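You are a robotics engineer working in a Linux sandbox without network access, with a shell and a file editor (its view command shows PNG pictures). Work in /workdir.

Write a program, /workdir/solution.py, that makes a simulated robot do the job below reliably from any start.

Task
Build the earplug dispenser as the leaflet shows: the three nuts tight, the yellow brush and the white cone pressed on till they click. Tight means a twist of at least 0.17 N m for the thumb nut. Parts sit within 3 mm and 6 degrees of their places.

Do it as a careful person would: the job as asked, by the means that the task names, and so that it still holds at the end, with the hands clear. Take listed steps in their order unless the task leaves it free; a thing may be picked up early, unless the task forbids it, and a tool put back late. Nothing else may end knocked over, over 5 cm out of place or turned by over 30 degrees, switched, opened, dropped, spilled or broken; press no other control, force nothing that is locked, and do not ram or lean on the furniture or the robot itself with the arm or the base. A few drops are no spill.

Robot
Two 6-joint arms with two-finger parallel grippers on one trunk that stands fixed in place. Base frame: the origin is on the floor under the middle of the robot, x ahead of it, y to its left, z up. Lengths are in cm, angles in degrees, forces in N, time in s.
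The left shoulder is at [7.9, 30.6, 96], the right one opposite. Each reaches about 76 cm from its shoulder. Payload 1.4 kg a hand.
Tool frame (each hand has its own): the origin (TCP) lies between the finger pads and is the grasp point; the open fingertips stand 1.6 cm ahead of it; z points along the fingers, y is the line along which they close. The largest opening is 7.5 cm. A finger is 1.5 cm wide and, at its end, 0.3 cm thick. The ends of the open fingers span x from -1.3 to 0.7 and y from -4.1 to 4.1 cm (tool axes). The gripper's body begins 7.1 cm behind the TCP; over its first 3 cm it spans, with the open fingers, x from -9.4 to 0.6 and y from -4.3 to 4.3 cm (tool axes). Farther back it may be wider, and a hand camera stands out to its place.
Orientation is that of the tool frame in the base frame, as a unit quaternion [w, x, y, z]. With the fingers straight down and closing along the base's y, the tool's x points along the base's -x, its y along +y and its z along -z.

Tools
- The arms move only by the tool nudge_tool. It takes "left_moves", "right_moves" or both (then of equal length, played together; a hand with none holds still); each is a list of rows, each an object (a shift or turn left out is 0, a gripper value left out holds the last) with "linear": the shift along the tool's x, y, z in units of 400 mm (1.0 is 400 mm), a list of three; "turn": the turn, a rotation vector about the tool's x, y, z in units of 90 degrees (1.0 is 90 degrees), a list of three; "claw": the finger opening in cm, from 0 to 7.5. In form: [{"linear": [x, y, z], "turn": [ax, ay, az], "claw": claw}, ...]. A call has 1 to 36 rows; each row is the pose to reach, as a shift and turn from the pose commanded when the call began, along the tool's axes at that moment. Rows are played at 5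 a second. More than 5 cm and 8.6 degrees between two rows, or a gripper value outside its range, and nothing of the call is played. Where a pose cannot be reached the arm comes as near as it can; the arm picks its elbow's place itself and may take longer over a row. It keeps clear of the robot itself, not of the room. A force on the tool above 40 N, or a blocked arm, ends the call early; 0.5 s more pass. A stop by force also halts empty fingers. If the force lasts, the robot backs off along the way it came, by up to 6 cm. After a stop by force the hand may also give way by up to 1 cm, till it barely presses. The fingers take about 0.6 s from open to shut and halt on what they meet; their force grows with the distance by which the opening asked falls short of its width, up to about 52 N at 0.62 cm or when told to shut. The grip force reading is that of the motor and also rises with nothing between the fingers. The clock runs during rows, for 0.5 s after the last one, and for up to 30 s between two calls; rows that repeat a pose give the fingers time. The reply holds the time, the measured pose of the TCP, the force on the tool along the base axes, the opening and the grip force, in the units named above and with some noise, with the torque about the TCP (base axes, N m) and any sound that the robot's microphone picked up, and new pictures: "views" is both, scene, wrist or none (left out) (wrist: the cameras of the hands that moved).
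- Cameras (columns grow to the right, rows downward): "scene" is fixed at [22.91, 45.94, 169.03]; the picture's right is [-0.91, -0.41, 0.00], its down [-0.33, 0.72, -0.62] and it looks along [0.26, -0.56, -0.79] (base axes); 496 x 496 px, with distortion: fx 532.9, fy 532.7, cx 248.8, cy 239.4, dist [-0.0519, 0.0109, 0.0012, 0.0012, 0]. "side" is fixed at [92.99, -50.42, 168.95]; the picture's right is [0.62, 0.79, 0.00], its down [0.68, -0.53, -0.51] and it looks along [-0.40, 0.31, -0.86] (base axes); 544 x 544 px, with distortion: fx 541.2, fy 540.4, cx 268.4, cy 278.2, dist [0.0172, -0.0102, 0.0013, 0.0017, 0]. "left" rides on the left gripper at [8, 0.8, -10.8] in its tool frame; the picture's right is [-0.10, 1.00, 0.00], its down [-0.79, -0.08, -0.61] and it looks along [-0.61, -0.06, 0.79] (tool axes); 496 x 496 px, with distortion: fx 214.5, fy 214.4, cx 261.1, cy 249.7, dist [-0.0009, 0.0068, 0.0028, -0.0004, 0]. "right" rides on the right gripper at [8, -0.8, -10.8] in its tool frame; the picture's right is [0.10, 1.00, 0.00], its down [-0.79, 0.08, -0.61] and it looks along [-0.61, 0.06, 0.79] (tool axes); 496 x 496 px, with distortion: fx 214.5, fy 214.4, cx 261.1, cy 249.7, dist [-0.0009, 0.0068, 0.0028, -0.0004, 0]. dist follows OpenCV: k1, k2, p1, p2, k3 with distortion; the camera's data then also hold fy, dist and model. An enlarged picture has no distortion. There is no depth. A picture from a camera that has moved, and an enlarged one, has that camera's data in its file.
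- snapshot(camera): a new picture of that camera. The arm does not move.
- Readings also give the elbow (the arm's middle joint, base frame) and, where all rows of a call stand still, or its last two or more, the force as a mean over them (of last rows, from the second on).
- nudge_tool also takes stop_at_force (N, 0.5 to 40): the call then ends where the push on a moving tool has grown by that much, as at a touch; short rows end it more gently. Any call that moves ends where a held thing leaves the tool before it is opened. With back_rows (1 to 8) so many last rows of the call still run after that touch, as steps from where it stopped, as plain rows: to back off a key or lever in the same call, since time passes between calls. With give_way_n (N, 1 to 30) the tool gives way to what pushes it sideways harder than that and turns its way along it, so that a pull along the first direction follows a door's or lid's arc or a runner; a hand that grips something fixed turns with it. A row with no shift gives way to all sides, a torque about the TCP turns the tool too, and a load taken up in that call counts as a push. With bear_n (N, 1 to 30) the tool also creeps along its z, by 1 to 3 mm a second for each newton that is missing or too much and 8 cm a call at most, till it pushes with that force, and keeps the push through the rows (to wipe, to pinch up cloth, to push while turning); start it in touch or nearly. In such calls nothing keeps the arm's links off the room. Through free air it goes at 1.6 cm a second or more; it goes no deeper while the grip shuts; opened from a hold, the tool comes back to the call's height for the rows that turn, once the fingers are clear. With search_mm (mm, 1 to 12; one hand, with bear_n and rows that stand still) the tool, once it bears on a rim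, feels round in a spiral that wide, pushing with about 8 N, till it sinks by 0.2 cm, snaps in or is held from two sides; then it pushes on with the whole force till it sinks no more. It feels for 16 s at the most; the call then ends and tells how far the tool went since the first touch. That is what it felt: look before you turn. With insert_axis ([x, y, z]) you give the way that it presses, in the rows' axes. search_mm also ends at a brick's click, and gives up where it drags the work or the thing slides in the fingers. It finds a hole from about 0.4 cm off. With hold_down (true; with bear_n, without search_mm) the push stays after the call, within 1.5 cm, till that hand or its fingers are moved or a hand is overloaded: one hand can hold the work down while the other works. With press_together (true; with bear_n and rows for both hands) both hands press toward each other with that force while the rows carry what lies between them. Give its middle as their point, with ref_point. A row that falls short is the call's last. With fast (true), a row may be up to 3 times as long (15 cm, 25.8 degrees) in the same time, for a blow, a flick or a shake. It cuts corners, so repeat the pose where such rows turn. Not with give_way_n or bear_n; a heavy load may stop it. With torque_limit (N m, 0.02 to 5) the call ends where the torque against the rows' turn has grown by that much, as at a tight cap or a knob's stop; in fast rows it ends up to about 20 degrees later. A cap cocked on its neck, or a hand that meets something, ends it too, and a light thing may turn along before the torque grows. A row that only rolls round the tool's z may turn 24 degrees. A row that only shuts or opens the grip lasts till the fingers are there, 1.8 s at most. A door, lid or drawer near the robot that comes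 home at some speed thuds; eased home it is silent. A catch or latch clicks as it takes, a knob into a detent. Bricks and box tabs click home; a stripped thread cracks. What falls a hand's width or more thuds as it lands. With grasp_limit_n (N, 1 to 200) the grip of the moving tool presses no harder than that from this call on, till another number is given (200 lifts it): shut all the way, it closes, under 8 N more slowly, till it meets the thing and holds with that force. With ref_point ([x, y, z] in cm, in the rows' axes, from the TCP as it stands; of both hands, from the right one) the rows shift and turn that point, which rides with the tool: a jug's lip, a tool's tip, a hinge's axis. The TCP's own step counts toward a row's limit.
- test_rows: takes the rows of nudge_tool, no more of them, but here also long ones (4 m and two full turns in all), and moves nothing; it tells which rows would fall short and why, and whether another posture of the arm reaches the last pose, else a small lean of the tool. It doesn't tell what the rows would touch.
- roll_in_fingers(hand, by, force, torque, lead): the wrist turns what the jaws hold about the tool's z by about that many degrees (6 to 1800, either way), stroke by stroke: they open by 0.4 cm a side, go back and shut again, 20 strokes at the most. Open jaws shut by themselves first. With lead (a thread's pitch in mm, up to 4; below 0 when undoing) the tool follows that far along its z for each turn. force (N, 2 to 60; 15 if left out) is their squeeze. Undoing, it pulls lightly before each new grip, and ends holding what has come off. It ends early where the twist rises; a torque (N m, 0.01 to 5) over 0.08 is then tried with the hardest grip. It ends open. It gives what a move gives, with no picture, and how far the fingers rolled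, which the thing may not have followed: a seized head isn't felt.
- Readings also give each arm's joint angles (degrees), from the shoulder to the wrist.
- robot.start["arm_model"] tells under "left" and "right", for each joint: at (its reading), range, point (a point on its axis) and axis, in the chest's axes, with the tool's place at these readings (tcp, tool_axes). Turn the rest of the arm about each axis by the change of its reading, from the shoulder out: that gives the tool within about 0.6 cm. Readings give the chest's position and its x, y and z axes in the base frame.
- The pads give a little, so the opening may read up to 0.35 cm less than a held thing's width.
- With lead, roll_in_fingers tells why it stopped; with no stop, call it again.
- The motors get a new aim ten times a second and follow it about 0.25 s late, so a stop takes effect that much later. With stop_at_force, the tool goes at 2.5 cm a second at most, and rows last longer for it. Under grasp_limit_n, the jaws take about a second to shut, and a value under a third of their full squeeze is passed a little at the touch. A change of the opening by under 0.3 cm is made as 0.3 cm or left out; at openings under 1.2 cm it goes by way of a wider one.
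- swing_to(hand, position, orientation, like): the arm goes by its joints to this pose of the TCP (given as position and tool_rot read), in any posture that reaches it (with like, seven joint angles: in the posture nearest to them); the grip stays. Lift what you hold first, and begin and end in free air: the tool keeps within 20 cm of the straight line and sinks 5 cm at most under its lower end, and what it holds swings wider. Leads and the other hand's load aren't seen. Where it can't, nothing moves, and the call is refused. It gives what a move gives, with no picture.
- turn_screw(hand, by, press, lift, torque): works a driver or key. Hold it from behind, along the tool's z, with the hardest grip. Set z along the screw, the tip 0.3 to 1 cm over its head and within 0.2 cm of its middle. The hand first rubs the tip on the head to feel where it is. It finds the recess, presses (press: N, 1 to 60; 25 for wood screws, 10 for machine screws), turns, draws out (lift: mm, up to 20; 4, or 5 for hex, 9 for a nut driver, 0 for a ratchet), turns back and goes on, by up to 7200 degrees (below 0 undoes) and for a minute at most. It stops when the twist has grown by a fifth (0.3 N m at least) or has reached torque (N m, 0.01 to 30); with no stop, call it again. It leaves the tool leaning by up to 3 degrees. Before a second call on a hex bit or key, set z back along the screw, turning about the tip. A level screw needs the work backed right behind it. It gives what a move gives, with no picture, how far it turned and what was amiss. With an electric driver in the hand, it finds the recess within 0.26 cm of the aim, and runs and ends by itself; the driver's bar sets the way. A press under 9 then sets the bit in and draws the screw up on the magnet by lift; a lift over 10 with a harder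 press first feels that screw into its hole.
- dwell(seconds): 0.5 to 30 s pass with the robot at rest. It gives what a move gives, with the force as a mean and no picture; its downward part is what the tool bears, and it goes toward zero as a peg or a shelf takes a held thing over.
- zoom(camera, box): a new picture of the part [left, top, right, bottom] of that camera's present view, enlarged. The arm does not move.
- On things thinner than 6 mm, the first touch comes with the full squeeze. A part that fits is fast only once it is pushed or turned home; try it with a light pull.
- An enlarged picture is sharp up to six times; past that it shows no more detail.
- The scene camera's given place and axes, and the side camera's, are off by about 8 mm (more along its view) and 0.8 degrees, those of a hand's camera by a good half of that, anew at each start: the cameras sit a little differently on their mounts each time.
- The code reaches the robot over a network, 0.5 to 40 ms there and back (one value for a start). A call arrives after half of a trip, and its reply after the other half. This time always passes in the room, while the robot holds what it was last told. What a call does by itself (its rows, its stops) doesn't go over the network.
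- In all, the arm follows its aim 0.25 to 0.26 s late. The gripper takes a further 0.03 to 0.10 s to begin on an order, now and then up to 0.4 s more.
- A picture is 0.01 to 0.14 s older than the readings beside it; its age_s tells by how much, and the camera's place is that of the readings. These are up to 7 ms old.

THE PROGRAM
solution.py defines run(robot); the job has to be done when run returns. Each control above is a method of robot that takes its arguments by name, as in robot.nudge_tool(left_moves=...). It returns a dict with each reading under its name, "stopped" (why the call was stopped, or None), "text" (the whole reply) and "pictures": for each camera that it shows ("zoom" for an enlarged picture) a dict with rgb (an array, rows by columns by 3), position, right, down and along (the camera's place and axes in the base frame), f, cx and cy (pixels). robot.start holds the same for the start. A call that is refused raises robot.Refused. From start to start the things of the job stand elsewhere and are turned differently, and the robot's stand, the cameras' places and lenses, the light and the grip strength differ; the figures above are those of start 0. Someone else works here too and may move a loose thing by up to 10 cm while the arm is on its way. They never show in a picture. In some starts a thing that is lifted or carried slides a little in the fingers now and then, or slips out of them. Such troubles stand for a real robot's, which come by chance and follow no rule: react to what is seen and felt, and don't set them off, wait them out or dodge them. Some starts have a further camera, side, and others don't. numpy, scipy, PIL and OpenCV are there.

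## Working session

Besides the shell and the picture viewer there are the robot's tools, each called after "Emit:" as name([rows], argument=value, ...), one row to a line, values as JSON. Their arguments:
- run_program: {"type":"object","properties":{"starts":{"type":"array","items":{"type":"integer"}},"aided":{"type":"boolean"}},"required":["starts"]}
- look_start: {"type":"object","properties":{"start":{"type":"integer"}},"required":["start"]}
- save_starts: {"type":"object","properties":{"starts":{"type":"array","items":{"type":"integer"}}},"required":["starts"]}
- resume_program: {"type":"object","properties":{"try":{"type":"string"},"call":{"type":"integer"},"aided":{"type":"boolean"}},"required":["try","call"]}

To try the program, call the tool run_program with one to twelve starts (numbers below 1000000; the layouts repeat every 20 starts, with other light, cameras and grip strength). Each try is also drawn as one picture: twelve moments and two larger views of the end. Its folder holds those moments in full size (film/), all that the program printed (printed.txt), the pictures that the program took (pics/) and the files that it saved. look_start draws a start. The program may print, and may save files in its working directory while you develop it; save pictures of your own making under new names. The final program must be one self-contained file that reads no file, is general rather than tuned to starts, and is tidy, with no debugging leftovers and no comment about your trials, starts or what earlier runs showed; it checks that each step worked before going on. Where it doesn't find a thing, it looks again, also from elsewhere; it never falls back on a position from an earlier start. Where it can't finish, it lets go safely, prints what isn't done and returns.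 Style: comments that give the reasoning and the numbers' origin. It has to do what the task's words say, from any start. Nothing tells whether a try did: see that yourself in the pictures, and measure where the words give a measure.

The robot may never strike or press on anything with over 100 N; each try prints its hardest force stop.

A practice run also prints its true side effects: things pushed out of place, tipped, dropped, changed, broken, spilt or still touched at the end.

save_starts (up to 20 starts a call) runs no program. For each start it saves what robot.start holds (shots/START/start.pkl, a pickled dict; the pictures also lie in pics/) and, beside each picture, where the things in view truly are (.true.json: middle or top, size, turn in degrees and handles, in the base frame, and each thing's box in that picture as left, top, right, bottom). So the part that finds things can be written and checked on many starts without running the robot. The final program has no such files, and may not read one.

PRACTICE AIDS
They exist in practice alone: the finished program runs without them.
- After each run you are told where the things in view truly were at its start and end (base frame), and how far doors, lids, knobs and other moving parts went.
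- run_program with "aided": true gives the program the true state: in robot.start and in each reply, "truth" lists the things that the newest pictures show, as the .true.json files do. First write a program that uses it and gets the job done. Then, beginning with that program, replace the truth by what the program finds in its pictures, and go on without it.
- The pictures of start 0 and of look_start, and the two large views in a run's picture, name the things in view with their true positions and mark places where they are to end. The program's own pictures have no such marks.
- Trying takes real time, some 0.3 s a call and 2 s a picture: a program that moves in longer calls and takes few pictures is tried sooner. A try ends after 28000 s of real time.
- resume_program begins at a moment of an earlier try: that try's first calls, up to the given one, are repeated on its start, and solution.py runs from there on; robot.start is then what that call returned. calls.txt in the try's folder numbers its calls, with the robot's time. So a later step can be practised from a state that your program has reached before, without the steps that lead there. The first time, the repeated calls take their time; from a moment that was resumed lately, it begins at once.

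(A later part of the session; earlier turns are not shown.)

```bash
cd /workdir; cat src/c_vision.py src/e_find.py
```

```text
# ---------------------------------------------------------------- pictures and edge fitting

def camera_pose(picture):
    u, _, v = np.linalg.svd(np.c_[picture["right"], picture["down"], picture["along"]])
    return pose(picture["position"], u @ v)


class Camera:
    """Where a camera stood, and what of the robot was in its way. All pictures from there share it."""

    def __init__(self, T, blockers=()):
        self.T, self.blockers = T, list(blockers)


class View:
    """An enlarged picture, which has no distortion."""

    def __init__(self, picture, camera):
        self.camera = camera
        self.f, self.centre = picture["f"], np.array([picture["cx"], picture["cy"]]) - 0.5
        self.rgb = np.ascontiguousarray(picture["rgb"])
        self.size = np.array(self.rgb.shape[1::-1])
        # The root evens out the contrast of edges between dark and between bright things.
        self.tone = cv2.GaussianBlur(16 * np.sqrt(self.rgb.astype(np.float32) + 12), (0, 0), 0.8)
        self.grain = np.median(norm(self.tone[::4, 2:] - self.tone[::4, :-2], axis=2)) / 2
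        self.responses = {}

    def project(self, points):
        local = apply(inv(self.camera.T), points)
        depth = np.maximum(local[..., 2], 1e-3)
        return self.centre + self.f * local[..., :2] / depth[..., None], depth

    def inside(self, pixels, border=3):
        return ((pixels >= border) & (pixels < self.size - 1 - border)).all(-1)

    def ray(self, pixel):
        return self.camera.T[:3, :3] @ unit(np.r_[(pixel - self.centre) / self.f, 1])

    @cached_property
    def sharp_edges(self):
        """For eight directions, from 0 to 255: how clearly an edge runs across it at each second pixel.

        Shadows and gleams have strong but soft edges, so a slope only counts as far as it tops those beside it."""
        maps, (y, x) = [], np.mgrid[-4:5, -4:5]
        for c, s, _ in map(heading, np.arange(8) * 22.5):
            across, along = c * x + s * y, c * y - s * x
            kernel = across * np.exp(-across ** 2 / 0.9 - along ** 2 / 9)
            slope = cv2.filter2D(self.tone, -1, kernel / (kernel * across).sum())
            slope = np.sqrt(cv2.transform(slope * slope, np.ones((1, 3))))
            kernel = np.exp(-2 * (np.abs(across) - 3) ** 2 - 2 * along ** 2)
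            ridge = slope - cv2.filter2D(slope, -1, kernel / kernel.sum())
            maps.append(pooled((255 * (ridge - 0.2 - 0.6 * self.grain).clip(0) / (slope + 2)).astype(np.uint8), 2))
        maps = np.array(maps)
        return maps * (maps > 0.6 * maps.max(0))

    def response(self, shrink):
        """The sharp edges, smaller by an even factor and a little blurred."""
        if shrink not in self.responses:
            self.responses[shrink] = np.array([cv2.GaussianBlur(pooled(layer, shrink // 2), (3, 3), 0.6) for layer in self.sharp_edges])
        return self.responses[shrink]


def pooled(image, size):
    """The greatest value in each square of that size."""
    return cv2.dilate(image, np.ones((size, size)), anchor=(0, 0))[::size, ::size]


def stitched(tiles):
    """One view made of overlapping tiles from one camera."""
    f = tiles[0].f
    centre = np.max([tile.centre * f / tile.f for tile in tiles], 0) - 3
    size = tuple(np.max([centre + (tile.size - tile.centre) * f / tile.f for tile in tiles], 0).astype(int) - 3)
    total = 0
    for tile in tiles:
        ramp = np.minimum(np.arange(tile.size[0]), np.arange(tile.size[0])[::-1]).clip(0.1, 60)
        weighted = (np.dstack([tile.rgb, np.ones(tile.size)]) * np.outer(ramp, ramp)[..., None]).astype(np.float32)
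        total = total + cv2.warpAffine(weighted, np.c_[np.eye(2) * f / tile.f, centre - tile.centre * f / tile.f], size)
    rgb = np.round(total[..., :3] / (total[..., 3:] + 1e-9)).astype(np.uint8)
    return View({"rgb": rgb, "f": f, "cx": centre[0] + 0.5, "cy": centre[1] + 0.5}, tiles[0].camera)


def sample(image, pixels):
    pixels = pixels.astype(np.float32)
    return cv2.remap(image, pixels[..., 0], pixels[..., 1], cv2.INTER_LINEAR, borderMode=cv2.BORDER_REPLICATE)


def seen_edges(eye, body, others=()):
    """Points and tangents, in the body's own frame, of those edges that show from the eye."""
    local_eye = apply(inv(body.T), eye)
    rows = body.shape.edges(local_eye)
    lifted = rows[:, 0] + 0.02 * unit(rows[:, 2] + rows[:, 3])
    if not body.shape.clear:
        keep = ~body.shape.hides(lifted, local_eye)
        rows, lifted = rows[keep], lifted[keep]
    lifted = apply(body.T, lifted)
    lifted += 0.12 * unit(eye - lifted)
    for other in others:
        if other is not body and not other.shape.clear and len(rows):
            keep = ~other.hides(lifted, eye)
            rows, lifted = rows[keep], lifted[keep]
    return rows[:, :2]


def drawn(view, T, edges):
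    """The edges of a body at T in a view: points, pixels, normals in the picture, depths."""
    points = apply(T, edges[:, 0])
    pixels, depth = view.project(points)
    run = unit(view.project(points + 0.01 * edges[:, 1] @ T[:3, :3].T)[0] - pixels)
    keep = view.inside(pixels) & (depth > 1)
    return points[keep], pixels[keep], np.c_[-run[keep, 1], run[keep, 0]], depth[keep]


def edge_offsets(view, pixels, normals, reach):
    """How far along each normal the likeliest sharp edge lies, and how clear it is (0: there is none)."""
    steps = np.arange(-reach - 4, reach + 5)
    line = pixels[:, None] + steps[:, None] * normals[:, None]
    side = 1.5 * np.c_[normals[:, 1], -normals[:, 0]][:, None]
    left, middle, right = [sample(view.tone, line + k * side) for k in (-1, 0, 1)]
    profile = (left + middle + right) / 3
    slope = norm(profile[:, 2:] - profile[:, :-2], axis=2) / 2
    along, steps = norm(right - left, axis=2)[:, 4:-4] / 3, steps[4:-4]
    a, b, c = slope[:, 2:-4], slope[:, 3:-3], slope[:, 4:-2]
    ridge = b - np.maximum(0.4 + 1.2 * view.grain, np.minimum(slope[:, :-6], slope[:, 6:]))
    clear = np.where((b >= a) & (b > c) & (b > 1.5 * along), ridge.clip(0) / (b + 3), 0)
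    offset = steps + 0.5 * (a - c) / np.minimum(a - 2 * b + c, -1e-6)
    best = (clear * np.exp(-(steps / reach) ** 2)).argmax(1)
    rows = np.arange(len(best))
    return np.where(clear[rows, best] > 0, offset[rows, best], 0), clear[rows, best]


def direction_bins(normals):
    return np.round(np.arctan2(normals[:, 1], normals[:, 0]) * 8 / np.pi).astype(int) % 8


def pixel_rates(view, points, pixels, normals, depth):
    """How many pixels an edge moves along its normal for each cm that its point moves."""
    inward = -(normals * (pixels - view.centre)).sum(1)
    return (np.c_[normals * view.f, inward] / depth[:, None]) @ view.camera.T[:3, :3].T


def doubt(shift, turn):
    """The covariance of a pose that may be off by so many cm and degrees."""
    return np.diag(np.r_[np.broadcast_to(shift, 3), np.broadcast_to(turn, 3)] ** 2.0)


def unspun(spread, part):
    """A covariance without the turn about a round part's own axis, which no picture shows."""
    if part.kind.spins:
        return spread
    axis = np.r_[0, 0, 0, part.T[:3, 2]]
    return inv(inv(spread) + 100 * np.outer(axis, axis))


class Free:
    """Bodies or cameras that a fit may move as one, with the covariance of their pose."""

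    def __init__(self, members, spread, about=None):
        self.members = members
        self.start = self.T = members[0].T if about is None else about
        self.prior, self.spread, self.stiffness = spread, spread, inv(spread)

    def move(self, step):
        new = moved(self.T, step[:3], step[3:])
        for member in self.members:
            member.T = new @ inv(self.T) @ member.T
        self.T = new

    @property
    def surprise(self):
        """How many standard deviations it has moved."""
        step = difference(self.T, self.start)
        return np.sqrt(step @ self.stiffness @ step)

    def rates(self, view, body, points, pixels_per_cm):
        """How far edges of a body move in a view for each cm and degree that this free moves."""
        sign = (body in self.members) - (view.camera in self.members)
        return sign * np.c_[pixels_per_cm, np.radians(np.cross(points - self.T[:3, 3], pixels_per_cm))]


def outlines(pairs, others):
    """For each camera and body among pairs of a view and a body: the edges that show."""
    return {(camera, body): seen_edges(camera.T[:3, 3], body, others + camera.blockers)
            for camera, body in {(view.camera, body) for view, body in pairs}}


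def balance(bins):
    """Weights that keep the few edge points that run one way from being outvoted by the many that run another."""
    return 1 / np.sqrt(np.bincount(bins)[bins] + 10)


def search(pairs, free, others, seed, count=1500):
    """Move the free to the best of many poses drawn from its covariance, ever closer round the good ones."""
    rng, edges, tracks = np.random.default_rng(seed), outlines(pairs, others), []
    for view, body in pairs:
        rows = edges[view.camera, body]
        points, pixels, normals, depth = drawn(view, body.T, rows[::len(rows) // 150 + 1])
        flow = [free.rates(view, body, points, pixel_rates(view, points, pixels, 0 * pixels + way, depth))
                for way in np.eye(2)]
        tracks.append((view, pixels, np.stack(flow, 1), direction_bins(normals)))
    flows = np.concatenate([flow for _, _, flow, _ in tracks]).reshape(-1, 6)
    metric = 2 * flows.T @ flows / max(len(flows), 1)
    best = np.zeros((1, 6))
    first = 16 if np.trace(metric @ free.prior) > 30 ** 2 else 8
    for shrink, reach in ((first, np.inf), (8, first), (4, 6), (4, 4), (2, 2.5), (2, 1.5)):
        # Each round moves the edges by about its reach in pixels, however far that takes the pose.
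        spread = inv(free.stiffness / 1.3 + metric / reach ** 2)
        steps = best[np.arange(count) % len(best)]
        steps[len(best):] += rng.normal(size=(count - len(best), 6)) @ np.linalg.cholesky(spread).T
        scores = np.zeros(count)
        for view, pixels, flow, bins in tracks:
            maps = np.pad(view.response(shrink), ((0, 0), (1, 1), (1, 1)))
            u, v = ((pixels[..., None] + flow @ steps.T + 0.5) / shrink + 1).astype(int).transpose(1, 0, 2)
            scores += balance(bins) @ maps[bins[:, None], v.clip(0, maps.shape[1] - 1), u.clip(0, maps.shape[2] - 1)]
        best = steps[np.argsort(-scores * (1 - 0.003 * (steps @ free.stiffness * steps).sum(1)))[:20]]
    free.move(best[0])


def fit(pairs, free, others, reaches=(8, 5, 3, 2, 2)):
    """Move the free till the bodies' edges lie on the views' edges (robust Gauss-Newton).

    Gives the share of the edge points that found an edge."""
    for turn, reach in enumerate(reaches):
        if turn in (0, len(reaches) - 2):
            edges = outlines(pairs, others)
        rows = [np.zeros((0, 10))]
        for view, body in pairs:
            points, pixels, normals, depth = drawn(view, body.T, edges[view.camera, body])
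            if len(points):
                # An edge is known to about 0.4 px, a shape to about 0.1 mm.
                rows.append(np.c_[free.rates(view, body, points, pixel_rates(view, points, pixels, normals, depth)),
                                  np.transpose(edge_offsets(view, pixels, normals, reach)),
                                  np.hypot(0.4, 0.01 * view.f / depth), balance(direction_bins(normals))])
        J, (offset, clear, noise, votes) = np.concatenate(rows)[:, :6], np.concatenate(rows)[:, 6:].T
        pull, step = free.stiffness @ difference(free.start, free.T), np.zeros(6)
        for width in (1.0, 0.5, 0.35, 0.35):
            # Neighbouring points err alike, so only one in four counts.
            w = clear / noise ** 2 / 4 / (1 + ((offset - J @ step) / max(width * reach, 1.0)) ** 2) ** 2
            free.spread = inv(J.T @ (J * w[:, None]) + free.stiffness)
            step = free.spread @ (J.T @ (w * offset) + pull)
        free.move(step)
    return votes @ (np.minimum(clear / 0.4, 1) * np.exp(-((offset - J @ step) / (3 * noise)) ** 2)) / (votes.sum() + 3)


def locate(pairs, free, others, enough=1.0, tries=5):
    """Fit the free from where it is and from the results of searches, till that share of the edge points has found an edge.

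    Leaves it at the best pose and gives its share."""
    results = []
    for seed in range(tries, -1, -1):
        free.move(difference(free.start, free.T))
        if seed:
            search(pairs, free, others, seed)
        share = fit(pairs, free, others)
        results.append((share - 0.002 * free.surprise ** 2, share, free.T, free.spread))
        if share >= enough:
            break
    _, share, T, free.spread = max(results, key=lambda result: result[0])
    free.move(difference(T, free.T))
    return share


# ---------------------------------------------------------------- finding the board

def find_board(views, bodies):
    """The world frame, as the robot's base frame has it, from the colours of the board and its big parts."""
    xs, ys = np.arange(*BOARD_X, 0.5) + 0.25, np.arange(*BOARD_Y, 0.5) + 0.25
    cells = np.stack(np.meshgrid(xs, ys, 0.3), -1)[:, :, 0]
    plan = np.zeros(cells.shape, np.float32) + COLOURS["board"]
    for body in bodies:
        if body.name in COLOURS:
            plan[body.distance(cells.reshape(-1, 3)).reshape(cells.shape[:2]) < 0.15] = COLOURS[body.name]

    def features(rgb):
        r, g, b = np.log(cv2.GaussianBlur(rgb.astype(np.float32), (0, 0), 2) + 10).transpose(2, 0, 1)
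        return np.dstack([g / 2, r - g, g - b])

    plane = np.stack(np.meshgrid(np.arange(5, 100, 0.5), np.arange(-85, 85, 0.5), BOARD_HEIGHT), -1)[:, :, 0]
    found = []
    for yaw in range(-15, 16, 3):
        turned = pose(R=rot(UP * yaw))
        scores = sum(maximum_filter(cv2.matchTemplate(features(sample(v.rgb, v.project(apply(turned, plane))[0])),
                                                      features(plan), cv2.TM_CCOEFF_NORMED), 3).clip(0) ** 2 for v in views)
        row, column = np.unravel_index(scores.argmax(), scores.shape)
        found.append((scores.max(), turned @ pose(plane[row, column] - (xs[0], ys[0], 0))))
    return max(found, key=lambda pair: pair[0])


# ---------------------------------------------------------------- finding loose parts
# Very many poses are scored at once against all views: by edges where the part would have
# them, and by its colour. The best are shaken, scored again and at last fitted.

_heights = np.linspace(-1, 1, 160)
SIGHTS = np.array([heading(137.508 * k) * np.sqrt(1 - z * z) + UP * z for k, z in enumerate(_heights)], np.float32)
LIKELY, CERTAIN = 0.28, 0.42  # scores; shadows and stray edges seldom reach the first
SEARCHED_X, SEARCHED_Y = (-24.5, 16), (-56, 56)


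@lru_cache(None)
def templates(kind):
    """About the part's middle: points and tangents of its edges as seen along each of SIGHTS; points inside it.

    Half of the points run the way most edges do and half across, so that a pair of lines can't pass for a part."""
    rng, count, edges = np.random.default_rng(0), 24 if kind.size < 3 else 48, []
    for sight in SIGHTS:
        rows = seen_edges(kind.middle + 40 * sight, Part(kind, np.eye(4)))
        rows = rows[np.abs(rows[:, 1] @ sight) < 0.94]  # an edge seen end on has no steady direction
        runs = unit(np.cross(rows[:, 1], sight))
        along = np.abs(runs @ np.linalg.eigh(runs.T @ runs)[1][:, -1]) > 0.75
        edges.append(np.concatenate([half[np.linspace(0, len(half) - 1, count).astype(int)]
                                     for half in (rows[along], rows[~along])]))
    edges = np.array(edges)
    inner = rng.uniform(kind.shape.points.min(0), kind.shape.points.max(0), (2000, 3))
    inner = spaced(inner[kind.shape.distance(inner) < -0.1], 12)
    return [a.astype(np.float32) for a in (edges[:, :, 0] - kind.middle, edges[:, :, 1], inner - kind.middle)]


def tints(rgb):
    """Brightness, redness and yellowness, as logarithms."""
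    r, g, b = np.moveaxis(np.log(rgb + np.float32(6)), -1, 0)
    return np.stack([g, r - g, g - b], -1)


def lookup(image, pixels, *layer):
    return image[(*layer, pixels[..., 1].astype(int).clip(0, image.shape[-2] - 1),
                  pixels[..., 0].astype(int).clip(0, image.shape[-1] - 1))]


def wood_tint(view):
    """The board's tint in a wide view. Colours are reckoned against it, which takes out the light and the camera."""
    pixels = view.project(np.array(list(product((-18.5, -16, -13.5, -11.5, 9.5), range(-36, 37, 2), [0]))))[0]
    u, v = pixels[view.inside(pixels)].astype(int).T
    return np.median(tints(view.rgb[v, u] if len(u) else np.array([COLOURS["board"]])), 0).astype(np.float32)


def likeness(tint, kind):
    """From 0 to 1: how well each tint suits a kind."""
    beyond = np.maximum(kind.colour[:, 0] - tint, tint - kind.colour[:, 1]).clip(0) / np.float32([0.25, 0.08, 0.15])
    return np.exp(-(beyond ** 2).sum(-1))


class Scan:
    """A view made ready for the search: its tints, what the hand leaves open, and the edges that nothing known accounts for."""

    def __init__(self, view, distance, wood, known):
        self.view, self.scale = view, view.f / distance  # pixels for a cm
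        self.tint = tints(cv2.resize(view.rgb, None, fx=0.5, fy=0.5, interpolation=cv2.INTER_AREA)) - wood
        self.open = np.zeros(view.size[::-1] // 8, np.uint8)
        self.open[2:-2, 2:-2] = 1
        for body in view.camera.blockers:
            for solid in body.shape.solids:
                pixels, depth = view.project(apply(body.T, solid.table[:, 0]))
                if (depth > 1).any():
                    cv2.fillConvexPoly(self.open, cv2.convexHull((pixels[depth > 1] / 8).astype(np.int32)), 0)
        # Parts stand on the pegs, whose edges then lie too near their own.
        _, pixels, normals, depth = map(np.concatenate, zip(*[
            drawn(view, body.T, seen_edges(view.camera.T[:3, 3], body, known))
            for body in known if body.shape is not PEGS]))
        run = normals[:, ::-1] * (1, -1) * (0.3 * view.f / depth)[:, None]
        strokes = ((np.stack([pixels - run, pixels + run], 1) + 0.5) / 2).astype(np.int32)
        for k, layer in enumerate(view.sharp_edges):
            cv2.polylines(layer, strokes[(direction_bins(normals) - k + 1) % 8 < 3], False, 0, 2)


class Hunt:
    """The search for one kind of part in some scans, on the ground or on a deck so many cm above it."""

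    def __init__(self, kind, scans, known, deck):
        self.kind, self.scans, self.known, self.deck = kind, scans, known, deck
        self.colour = {scan: likeness(scan.tint, kind) for scan in scans}

    def resting(self, places, rotations):
        """The places, raised or lowered till the part touches the ground."""
        corners = (self.kind.corners - self.kind.middle) @ rotations.transpose(0, 2, 1)
        return np.c_[places[:, :2], self.deck + (ground(corners + places[:, None]) - corners[..., 2]).max(1)]

    def evidence(self, places, rotations, slack):
        """From 0 to 1: how well edges, which may be off by slack cm, and how well colour bear each pose out."""
        points, tangents, inner = templates(self.kind)
        sums = np.zeros((4, len(places)))
        for scan in self.scans:
            view, back = scan.view, inv(scan.view.camera.T)
            seen = np.flatnonzero(lookup(scan.open, view.project(places)[0] / 8))
            if not len(seen):
                continue
            f, centre = np.float32(view.f), (view.centre + 0.5).astype(np.float32)
            shrink = 2 * int(np.clip(round(slack * scan.scale / 1.7), 1, 8))
            p = apply(back, places[seen]).astype(np.float32)[:, None]
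            R = (back[:3, :3] @ rotations[seen]).astype(np.float32)
            sight = ((p @ R)[:, 0] @ SIGHTS.T).argmin(1)
            R = np.ascontiguousarray(R.transpose(0, 2, 1))
            X, t, Y = points[sight] @ R + p, tangents[sight] @ R, inner @ R + p
            X = X[..., :2] / X[..., 2:]
            run = t[..., :2] - X * t[..., 2:]
            bins = (np.arctan2(run[..., 0], -run[..., 1]) * np.float32(8 / np.pi) + np.float32(8.5)).astype(int) & 7
            weight = np.minimum(f / 15 / norm(p[:, 0], axis=1), 1.5) ** 2
            found = lookup(view.response(shrink), (centre + f * X) / shrink, bins)
            sums[:2, seen] += weight * found.reshape(len(seen), 2, -1).mean(2).T / 255
            sums[2, seen] += weight * lookup(self.colour[scan], (centre + f * Y[..., :2] / Y[..., 2:]) / 2).mean(1)
            sums[3, seen] += weight
        along, across = sums[:2] / (sums[3] + 0.25)
        return 2 * along * across / (along + across + 1e-9), np.minimum(0.3 + 1.2 * sums[2] / (sums[3] + 1e-9), 1)

    def guesses(self, cells, step):
        """Batches of poses in which the part could lie, wherever the scans show edges and its colour."""
        kind, blurred = self.kind, {}
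        for scan in self.scans:
            blurred[scan] = (cv2.blur(scan.view.response(4).max(0), (int(kind.size * scan.scale / 1.7) | 1,) * 2) > 6,
                             cv2.blur(self.colour[scan], (int(kind.radius * scan.scale / 1.7) | 1,) * 2))
        leans = [t for t in (12, 30, 70) if t < 20 or kind.size < 2]
        for tilt in (*kind.rests, *leans):
            count = max(1, int(2 * np.pi * kind.size * np.sin(np.radians(tilt)) / (1.6 * step)))
            yaws = np.arange(0, 180 if kind.flips and tilt == 90 else 360, 360 / count)
            rotations = np.array([rot(tilt * heading(yaw)) @ rot(UP * spin)
                                  for yaw in yaws for spin in range(0, kind.spins or 1, 8 if kind.keyed else 20)])
            spots = cells
            if tilt in leans:  # it can only lean on the board's edge
                spots = cells[within(cells, BOARD_X, BOARD_Y, kind.size) & ~within(cells, BOARD_X, BOARD_Y)]
            lowest = ((kind.corners - kind.middle) @ rotations[0, 2]).min()
            spots = spots + UP * (ground(spots) + self.deck - lowest)[:, None]
            sums = np.zeros((3, len(spots)))
            for scan, (busy, colour) in blurred.items():
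                pixels = scan.view.project(spots)[0]
                sums += lookup(scan.open, pixels / 8) * np.array(
                    [lookup(busy, pixels / 4), lookup(colour, pixels / 2), np.ones(len(spots))])
            spots = spots[(sums[0] > 0.45 * sums[2]) & (sums[1] > 0.25 * sums[2])]
            for body in self.known:
                if body.shape is not PEGS:
                    spots = spots[body.distance(spots) > 0.25]
            for some in np.array_split(spots, len(spots) * len(rotations) // 3000 + 1):
                batch = np.tile(rotations, (len(some), 1, 1))
                yield tilt, self.resting(np.repeat(some, len(rotations), 0), batch), batch

    def shaken(self, rows, step, leaning):
        """Places, rotations and scores of the best poses near some guesses."""
        kind, rng = self.kind, np.random.default_rng(0)
        places, rotations = rows[:, 1:4], rows[:, 4:].reshape(-1, 3, 3)
        for shake in step * np.array([0.8, 0.6, 0.45, 0.3, 0.2, 0.15]):
            noise = (rng.normal(size=(len(rows), 150, 6)) * shake * (np.arange(150) > 0)[:, None]).reshape(-1, 6)
            noise[:, 3:5] *= 1 if leaning else 0.1
            rotations = Rotation.from_rotvec(noise[:, 3:] / kind.size).as_matrix() @ np.repeat(rotations, 150, 0)
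            places = np.repeat(places, 150, 0) + 0.7 * noise[:, :3]
            floor = self.resting(places, rotations)[:, 2]
            places[:, 2] = places[:, 2].clip(floor - 0.2, floor + (1 if kind is RING else 0.25))
            scores = np.multiply(*self.evidence(places, rotations, max(0.7 * shake, 0.08)))
            if leaning:
                corners = (kind.corners - kind.middle) @ rotations.transpose(0, 2, 1) + places[:, None]
                scores *= within(corners, BOARD_X, BOARD_Y, 0.3).any(1)
            keep = scores.reshape(-1, 150).argmax(1) + 150 * np.arange(len(rows))
            places, rotations = places[keep], rotations[keep]
        return zip(places, rotations, scores[keep])

    def best(self, cells, count):
        """The likeliest parts over these cells of the table, with their scores."""
        kind, tops = self.kind, {}
        step = 0.2 + 0.07 * kind.size
        for tilt, places, rotations in self.guesses(cells, step):
            rows = np.c_[np.multiply(*self.evidence(places, rotations, 0.7 * step)), places, rotations.reshape(-1, 9)]
            rows, tops[tilt] = np.vstack([rows, *tops.get(tilt, [])]), []
            while len(rows) and len(tops[tilt]) < 2 * count:
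                tops[tilt].append(rows[rows[:, 0].argmax()].copy())
                # A second guess close by is kept, as the first may have gone for the part's shadow.
                gaps = norm(rows[:, None, 1:4] - np.array(tops[tilt])[:, 1:4], axis=2)
                rows = rows[(gaps.min(1) > 1.2 * step) & ((gaps < 1.5 * kind.size).sum(1) < 2)]
        found = [guess for tilt, rows in tops.items() if rows
                 for guess in self.shaken(np.array(rows), step, tilt not in kind.rests)]
        found.sort(key=lambda guess: -guess[2])
        return [self.rate(Part(kind, pose(p - R @ kind.middle, R))) for p, R, score in found[:5 * count] if score > 0.08]

    def rate(self, part):
        """Fit a part to the views. Gives its score and the part."""
        pairs = [(scan.view, part) for scan in self.scans if lookup(scan.open, scan.view.project(part.middle)[0] / 8)]
        near = [body for body in self.known if body.distance(part.middle[None])[0] < 3]
        spread = unspun(doubt((0.15, 0.15, 0.08), 4 / part.kind.size), part)
        share = fit(pairs, Free([part], spread, pose(part.middle)), near, (3, 2, 2))
        edges, colour = self.evidence(part.middle[None], part.T[None, :3, :3], 0.08)
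        part.info = (share, edges[0], colour[0], len(pairs))
        return np.sqrt(share * edges[0]) * colour[0], part


def overlap(a, b):
    return (norm(a.middle - b.middle) < max(1.3, 1.5 * min(a.kind.radius, b.kind.radius))
            or any(y.distance(apply(x.T, templates(x.kind)[2] + x.kind.middle)).min() < -0.1 for x, y in ((a, b), (b, a))))


def distinct(offers):
    """Scores and parts, best first, without those that overlap a better one."""
    kept = []
    for score, part in sorted(offers, key=lambda offer: -offer[0]):
        if not any(overlap(part, other) for _, other in kept):
            kept.append((score, part))
    return kept


def find_parts(kinds, scans, known, near=np.zeros(3), radius=np.inf, deck=0.0):
    """Scores and parts of these kinds, best first. What is certain is known in the hunt for the next kind."""
    offers = []
    for kind in kinds:
        step = 0.2 + 0.07 * kind.size
        cells = np.stack(np.meshgrid(np.arange(*SEARCHED_X, step), np.arange(*SEARCHED_Y, step), 0), -1).reshape(-1, 3)
        hunt = Hunt(kind, scans, known + [part for score, part in offers if score > CERTAIN], deck)
        offers = distinct(offers + hunt.best(cells[norm(cells[:, :2] - near[:2], axis=1) < radius], len(kind.places) + 3))
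    return offers
```

```bash
cd /workdir; cat src/d_arm.py
```

```text
# ---------------------------------------------------------------- the arms
# Lengths are those of robot.start["arm_model"]. Poses are reckoned from the shoulder: the
# first joint's axis at the height of the second.

SHOULDERS = {"left": np.array([6.0, 30.0, 96.0]), "right": np.array([6.0, -30.0, 96.0])}
# Of the seven joint readings the third stays 0. The others count from these middles, in these senses.
MIDDLES, SENSES = (0, 0, 90, 0, 90, 0), {"left": (-1, 1, 1, 1, 1, -1), "right": (1, 1, 1, 1, -1, 1)}
LINKS = [((0, 0, 0), 2), ((2, 0, 0), 1), ((0, 0, 26.4), 1), ((24.5, 0, 6), 1), ((7.4, 0, 0), 2), ((0, 0, 0), 0)]
FLANGE = pose((16.63, 0, -4.4), [[0, 0, 1], [0, 1, 0], [-1, 0, 0]])
UPPER_ARM, FOREARM = 26.4, np.hypot(24.5, 6)
STRAIGHT = np.degrees(np.arctan2(6, 24.5)) - 90  # the third joint's angle with the elbow straight
STRETCH = 51.3  # shoulder to wrist with the elbow still bent by 13 degrees
LOW, HIGH = np.array([-140, -80, -70, -84, -85, -115]), np.array([140, 110, 80, 84, 85, 115])
STIFFNESS = np.radians([80, 80, 80, 10, 10, 10])  # N m for each degree that a joint trails its aim
LANDING = np.array([0.1, 0.25, 0.45, 0.3, 0.13, 0.12])  # degrees by which a joint that moves misses its goal


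def chain(q):
    """The tool's pose, and a point on each joint's axis and that axis."""
    T, points, axes = np.eye(4), [], []
    for (offset, axis), a in zip(LINKS, q):
        T = T @ pose(offset, rot(np.eye(3)[axis] * a))
        points.append(T[:3, 3])
        axes.append(T[:3, axis])
    return T @ FLANGE, np.array(points), np.array(axes)


def forward(q):
    return chain(q)[0]


def inverse(T):
    """Joint angles for one tool pose or many, and by how many cm each lies out of reach."""
    R = T[..., :3, :3]
    x, y, z = np.moveaxis(T[..., :3, 3] - 16.63 * R[..., 2] - 4.4 * R[..., 0], -1, 0)
    q1 = np.arctan2(y, x)
    c, s = np.cos(q1)[..., None], np.sin(q1)[..., None]
    ahead, across = c * R[..., 0, :] + s * R[..., 1, :], c * R[..., 1, :] - s * R[..., 0, :]
    pitch = np.arctan2(-R[..., 2, 2], ahead[..., 2])
    q5, q6 = np.arcsin(across[..., 2].clip(-1, 1)), np.arctan2(across[..., 0], across[..., 1])
    u, v = np.hypot(x, y) - 2 - 7.4 * np.cos(pitch), z + 7.4 * np.sin(pitch)
    span = np.hypot(u, v).clip(5, STRETCH)
    upper = np.arctan2(v, u) + np.arccos((UPPER_ARM ** 2 + span ** 2 - FOREARM ** 2) / (2 * UPPER_ARM * span))
    fore = np.arctan2(v, u) - np.arccos((FOREARM ** 2 + span ** 2 - UPPER_ARM ** 2) / (2 * FOREARM * span))
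    q2 = np.pi / 2 - upper
    q3 = np.arctan2(6, 24.5) - fore - q2
    return np.degrees(np.stack([q1, q2, q3, pitch - q2 - q3, q5, q6], -1)), np.hypot(u, v) - STRETCH


def weight_torques(q):
    """N m at each joint from the arm's own weight, with rough masses (kg) for its links."""
    _, p, axes = chain(q)
    masses = [(1, 1.5, (p[1] + p[2]) / 2), (2, 1.0, (p[2] + p[3]) / 2), (3, 0.85, p[4]), (5, 0.7, p[4] + 8 * axes[5])]
    return sum((np.arange(6) <= link) * (np.cross(at - p, -0.0981 * mass * UP) * axes).sum(1)
               for link, mass, at in masses)


def friction(q):
    """Degrees by which each joint trails its aim as it slides. Measured; it grows with the load."""
    return (0.6, 0.65, 1.1, 1.0, 1.08, 0.84) + np.abs(weight_torques(q)) * (0, 0.125, 0, 0.3, 0.4, 0)


def droop(q):
    """Degrees by which each joint hangs under its aim besides."""
    return weight_torques(q) * (0, 0.028, 0.035, 0.2, 0.5, 0)


def attitude(azimuth, tilt, roll=0.0):
    """The tool's axes with the fingers tilted from straight down toward an azimuth."""
    return rot(UP * azimuth) @ rot((0, 180 - tilt, 0)) @ rot(UP * roll)


def camera_seat(side):
    """A hand camera's nominal pose in the tool frame."""
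    y = 0.8 if side == "left" else -0.8
    along = unit((-0.6093, -0.075 * y, 0.7907))
    right = unit(np.cross(along, UP))
    return pose((8, y, -10.8), np.c_[right, np.cross(along, right), along])


# One finger, as fitted to the hand cameras' pictures: its cross-sections from the tip to the root.
FINGER = [[(0.5, 0, 1.6), (-0.61, 0, 1.6), (0.44, 0.305, 1.6), (0.487, 0, 0.175), (-1.92, 0, 0.175)],
          [(0.477, 0.068, -0.865), (-2.875, 0.068, -0.865), (0.436, 0.687, -0.865)],
          [(0.436, 0.347, -5.29), (-6.935, 0.347, -5.29), (0.436, 2.5, -5.29)]]
PALM = Shape(box((-9.4, 0.8), (-7, 7), (-10, -5.3), 5), box((-9, 0), (-4.5, 4.5), (-24, -10), 5))
PAD = np.array([-0.1, 0, 0.9])  # the middle of the pads' flat ends


def fingers(opening):
    return Shape(*[Hull((np.array(a + b) + (0, opening / 2, 0)) * (1, side, 1), step=0.15)
                   for side in (-1, 1) for a, b in zip(FINGER, FINGER[1:])])


# What the readings don't tell about an arm, learnt from its camera by a Kalman filter: the
# shoulder's pose, each joint's zero, the camera's seat, each joint's sag for a N m, half its
# play, and a remainder that only holds near the present posture.
STAND, ZERO, SEAT, SAG, PLAY, LOCAL = [slice(k, k + 6) for k in range(0, 36, 6)]
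LOCAL_SPREAD = np.array([0.08, 0.06, 0.08, 0.12, 0.12, 0.12])
FIRST_GUESS = np.r_[np.zeros(18), 0, 0.07, 0.07, 0, 0, 0, 0.25, 0, 0, 0, 0.1, 0.1, np.zeros(6)]
FIRST_SPREAD = np.r_[2.5, 2.5, 1, 0.5, 0.5, 2, 1, 1, 1, 2.5, 2.5, 2.5, [0.4] * 3, [0.3] * 3,
                     0, 0.05, 0.05, 0.3, 0.3, 0, 0.12, 0, 0, 0.05, 0.1, 0.1, LOCAL_SPREAD]


class Trouble(Exception):
    """A step did not go as it should."""


class Gone(Trouble):
    """A part is not where it was thought to be."""


class Arm:
    """One arm. Its motors are at q, by the readings; its links are at self.angles."""

    def __init__(self, robot, side, floor):
        self.robot, self.side = robot, side
        self.guess = floor @ pose(SHOULDERS[side])
        self.state, self.spread = FIRST_GUESS.copy(), np.diag(FIRST_SPREAD ** 2)
        self.q = self.aim = self.motor_angles(robot.start)
        self.flank = np.zeros(6)  # -1 to 1: on which side of its play each joint lies
        self.drag, self.bias = np.zeros((2, 6))  # what the last landings add to friction and droop
        self.camera_seat = camera_seat(side)
        self.lens = robot.start["pictures"][side]
        self.held = None  # the part in the fingers
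        self.clicked = False  # whether a clip was heard to go home
        self.grip = self.taken = None  # its pose in the tool frame: now, and when it was taken
        self.read(robot.start)
        self.synchronise()

    def motor_angles(self, reply):
        """The joint readings are rounded to 0.1 degree; the tool's and the elbow's places refine them."""
        q = (np.delete(reply[self.side + "_joint angles"], 2) - MIDDLES) * SENSES[self.side]
        T, points, axes = chain(q)
        rows, misses = [np.eye(6) / 0.035], [np.zeros(6)]
        for name, point, joints, noise in (("_position", T[:3, 3], 6, 0.012), ("_elbow", points[2], 2, 0.02)):
            rows.append(np.radians(np.cross(axes, point - points)).T * (np.arange(6) < joints) / noise)
            misses.append((reply[self.side + name] - SHOULDERS[self.side] - point) / noise)
        return q + np.linalg.lstsq(np.vstack(rows), np.concatenate(misses), rcond=None)[0]

    def read(self, reply, way=()):
        q = self.motor_angles(reply)
        for step in np.diff([self.q, *way, q], axis=0):
            self.flank = np.clip(self.flank + step / np.maximum(self.state[PLAY], 0.08), -1, 1)
        self.bias = self.bias * np.exp(-norm(q - self.q) / 60)
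        keep = np.ones(36)
        keep[LOCAL] = np.exp(-norm(q - self.q) / 40 - 0.15 * np.minimum(np.abs(q - self.q), 1))
        self.state, self.spread = self.state * keep, self.spread * np.outer(keep, keep)
        self.spread[LOCAL, LOCAL] += np.diag(LOCAL_SPREAD ** 2 * (1 - keep[LOCAL] ** 2))
        self.q, self.reply, self.opening = q, reply, reply[self.side + "_gripper_width"]
        if self.held:
            self.held.T = self.hand @ self.grip

    def synchronise(self):
        """Make the commanded pose a known one again, with the elbow bent the usual way: swing_to sets both."""
        for _ in range(6):
            self.aim = inverse(forward(self.q))[0]
            T, like = forward(self.aim), np.insert(self.aim * SENSES[self.side] + MIDDLES, 2, 0)
            x, y, z, w = Rotation.from_matrix(T[:3, :3]).as_quat()
            try:
                return self.read(self.robot.swing_to(hand=self.side, position=(T[:3, 3] + SHOULDERS[self.side]).tolist(),
                                                     orientation=[w, x, y, z], like=like.tolist()))
            except self.robot.Refused:  # too near the trunk or too far out: 2.5 cm toward the middle of its reach
                step = 2.5 / 40 * unit(apply(inv(T), (38, 0, 10)))
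                self.read(self.robot.nudge_tool(**{self.side + "_moves": [{"linear": step.tolist()}]}))
        raise Trouble(f"the {self.side} arm is stuck")

    def error(self, q):
        """Link angles less motor angles, in the middle of the play."""
        return self.state[ZERO] + self.state[LOCAL] + self.state[SAG] * weight_torques(q)

    @property
    def shoulder(self):
        return moved(self.guess, *self.state[STAND].reshape(2, 3))

    @property
    def seat(self):
        return moved(self.camera_seat, *self.state[SEAT].reshape(2, 3))

    @property
    def angles(self):
        return self.q + self.error(self.q) - self.state[PLAY] * self.flank

    @property
    def hand(self):
        return self.shoulder @ forward(self.angles)

    def solve(self, hand):
        return inverse(inv(self.shoulder) @ hand)

    def rates(self, angles, point=None):
        """The hand's shift (at a point; the TCP if none) and turn for a degree of each joint."""
        T, points, axes = chain(angles)
        shoulder = self.shoulder
        point = apply(shoulder, T[:3, 3]) if point is None else point
        axes = axes @ shoulder[:3, :3].T
        return np.r_[np.radians(np.cross(axes, point - apply(shoulder, points))).T, axes.T]

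    def camera_rates(self):
        """How the camera's pose depends on the filter's state."""
        hand = self.hand
        eye = apply(hand, self.seat[:3, 3])
        joints, stand = self.rates(self.angles, eye), np.eye(6)
        stand[:3, 3:] = np.radians(np.cross(np.eye(3), eye - self.shoulder[:3, 3])).T
        return np.hstack([stand, joints, np.kron(np.eye(2), hand[:3, :3]), joints * weight_torques(self.q),
                          -joints * self.flank, joints])

    def learn(self, rates, free):
        """Take over what a fit found about a pose whose prior came from this filter."""
        gain = self.spread @ rates.T @ free.stiffness
        self.state = self.state + gain @ difference(free.T, free.start)
        self.spread = self.spread - gain @ (inv(free.stiffness) - free.spread) @ gain.T

    def camera(self):
        hand = self.hand
        return Camera(hand @ self.seat, [Body("fingers", fingers(self.opening), hand), Body("palm", PALM, hand)])

    def picture(self, camera, left, top, size):
        box = [float(left), float(top), float(left + size), float(top + size)]
        return View(self.robot.zoom(camera=self.side, box=box)["pictures"]["zoom"], camera)

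    def close_up(self, camera, points):
        """The most enlarged picture that shows all these points."""
        local, full = apply(inv(camera.T), points), len(self.lens["rgb"])
        pixels = (self.lens["cx"], self.lens["cy"]) + self.lens["f"] * local[:, :2] / local[:, 2:].clip(1)
        low, high = pixels.min(0).clip(0, full), pixels.max(0).clip(0, full)
        size = np.clip((high - low).max() + 24, full / 6, full)
        return self.picture(camera, *((low + high - size) / 2).clip(0, full - size), size)

    def send(self, aims, claws=None, way=(), **options):
        """Play joint aims as rows, one each, with more between them where a row would be too long."""
        rows, last = [], self.aim
        for aim, claw in zip(aims, np.broadcast_to(claws, len(aims))):
            step = difference(forward(aim), forward(last))
            count = int(max(norm(step[:3]) / 4.8, norm(step[3:]) / 8.3)) + 1
            rows += [(last + (aim - last) * (k + 1) / count, claw) for k in range(count)]
            last = aim
        while rows:
            back, moves, turn = inv(forward(self.aim)), [], 0
            while rows and len(moves) < 36 and norm(turn) < 160:
                self.aim, claw = rows.pop(0)
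                T = back @ forward(self.aim)
                turn = rotvec(T[:3, :3])
                moves.append({"linear": (T[:3, 3] / 40).tolist(), "turn": (turn / 90).tolist()})
                if claw is not None:
                    moves[-1]["claw"] = float(min(claw, 7.5))
            try:
                reply = self.robot.nudge_tool(**{self.side + "_moves": moves}, **options)
            except self.robot.Refused as refusal:
                self.synchronise()
                raise Trouble(f"a move was refused: {refusal}") from refusal
            self.clicked |= "snap" in reply["text"] or "click" in reply["text"]
            if reply["stopped"] or "out of reach" in reply["text"] or self.motor_angles(reply)[2] < STRAIGHT + 5:
                note("STOP", extra(reply))
                self.read(reply)
                self.synchronise()
                break
        else:
            self.read(reply, way)
        if self.held and not self.clasps(self.held.kind):
            raise Gone(f"the {self.held.name} slipped out of the fingers")
        return reply

    def clasps(self, kind):
        """Whether the opening suits a part of this kind; the pads give by up to 0.35 cm."""
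        return max(kind.width - 0.7, kind.width / 3) < self.opening < kind.width + 0.4

    def effort(self, angles, force, torque=(0, 0, 0)):
        """By how many degrees the aims must lead for the pads to exert this force (N) and torque (N m)."""
        rates = self.rates(angles, apply(self.shoulder @ forward(angles), PAD))
        return (np.degrees(force @ rates[:3]) / 100 + torque @ rates[3:]) / STIFFNESS

    def rest(self, q):
        """The aim at which motors at q bear just the weight of the arm and of what it holds."""
        return q - droop(q) - self.bias + self.effort(q, UP * (self.held.kind.weight if self.held else 0))

    def lead(self, path):
        """For links that are to pass these angles: the motors' angles, and aims that lead them by their friction."""
        way, aims, last, flank, motor, idle = [], [], self.angles, self.flank, self.q, np.inf
        for angles in path:
            sense = np.sign(angles - last) * (np.abs(angles - last) > 0.01)
            flank, idle = np.where(sense, sense, flank), np.where(sense, 0, idle + 1)
            motor = np.where(sense, angles - self.error(angles - self.state[ZERO]) + self.state[PLAY] * flank, motor)
            way.append(motor)
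            aims.append(self.rest(motor) + (friction(motor) + self.drag) * flank * (idle < 3))  # it is two rows late
            last = np.where(sense, angles, last)
        return way, aims

    def follow(self, path, claw=None, clear=False):
        """Take the links through these angles, one set a row, and leave the motors at rest.

        If the hand is known to end in clear air, what the joints miss their goals by is learnt from."""
        way, aims = self.lead(path)
        rest = self.rest(way[-1])
        reply = self.send(aims + [aims[-1]] * 2 + [rest], claw, way[:-4])
        if reply["stopped"] or np.abs(self.q - way[-1]).max() > 12:
            raise Trouble(reply["stopped"] or f"the {self.side} arm fell short")
        if clear:
            miss, sense = (self.q - way[-1]).clip(-1, 1), np.sign((aims[-1] - rest).round(1))
            self.drag = (self.drag - 0.15 * sense * miss).clip(-0.4, 0.6)
            self.bias = self.bias + np.where(sense, 0.2, 0.4 * (np.abs(miss) > 0.15)) * miss
        return reply

    def line(self, hand, speed=1.5, claw=None):
        """Move the hand straight to this pose."""
        step = difference(hand, self.hand)
        shares = np.linspace(0, 1, int(norm(step[:3])) + 2)
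        path = self.solve(np.array([moved(self.hand, s * step[:3], s * step[3:]) for s in shares]))[0]
        return self.follow(paced(path.clip(LOW, HIGH), speed), claw)

    def settle(self, goal, point, weights, tries=10):
        """Trim the hand toward a goal till the weighted miss, at a point of the tool frame, is under 1.

        A joint that is left alone stays put, so each trim moves only those that help more than they scatter."""
        for left in range(tries, -1, -1):
            at = apply(self.hand, point)
            miss = weights @ np.r_[apply(goal, point) - at, difference(goal, self.hand)[3:]]
            if norm(miss) < 1 + 0.08 * (tries - left) or not left:
                note("settle", tries - left, norm(miss))
                return norm(miss)
            rates, trims = weights @ self.rates(self.angles, at), []
            for joints in list(product((0, 1), repeat=6))[1:]:
                J = rates * joints
                step = np.linalg.solve(J.T @ J + 0.02 * np.eye(6), J.T @ miss)
                trims.append((norm(miss - J @ step) ** 2 + 0.4 * norm(J * LANDING) ** 2, step))
            self.follow([self.angles + min(trims, key=lambda trim: trim[0])[1]], clear=True)

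    def claw(self, opening, rows=3, **options):
        return self.send([self.aim] * rows, opening, **options)


def paced(path, speed=3.5, gentle=0.3):
    """Sets of joint angles along a path, a row apart: up to speed cm a row, gently at both ends."""
    path = np.array(path)
    steps = [difference(forward(b), forward(a)) for a, b in zip(path, path[1:])]
    marks = np.cumsum([0] + [max(norm(s[:3]), norm(s[3:]) / 2, 1e-6) for s in steps])
    half, step = [0.0], gentle
    while half[-1] < marks[-1] / 2:
        half.append(half[-1] + step)
        step = min(step * 1.8, speed)
    half = np.array(half) * marks[-1] / 2 / half[-1]
    stops = np.r_[half[1:], marks[-1] - half[-2::-1]]
    return np.stack([np.interp(stops, marks, column) for column in path.T], 1)
```

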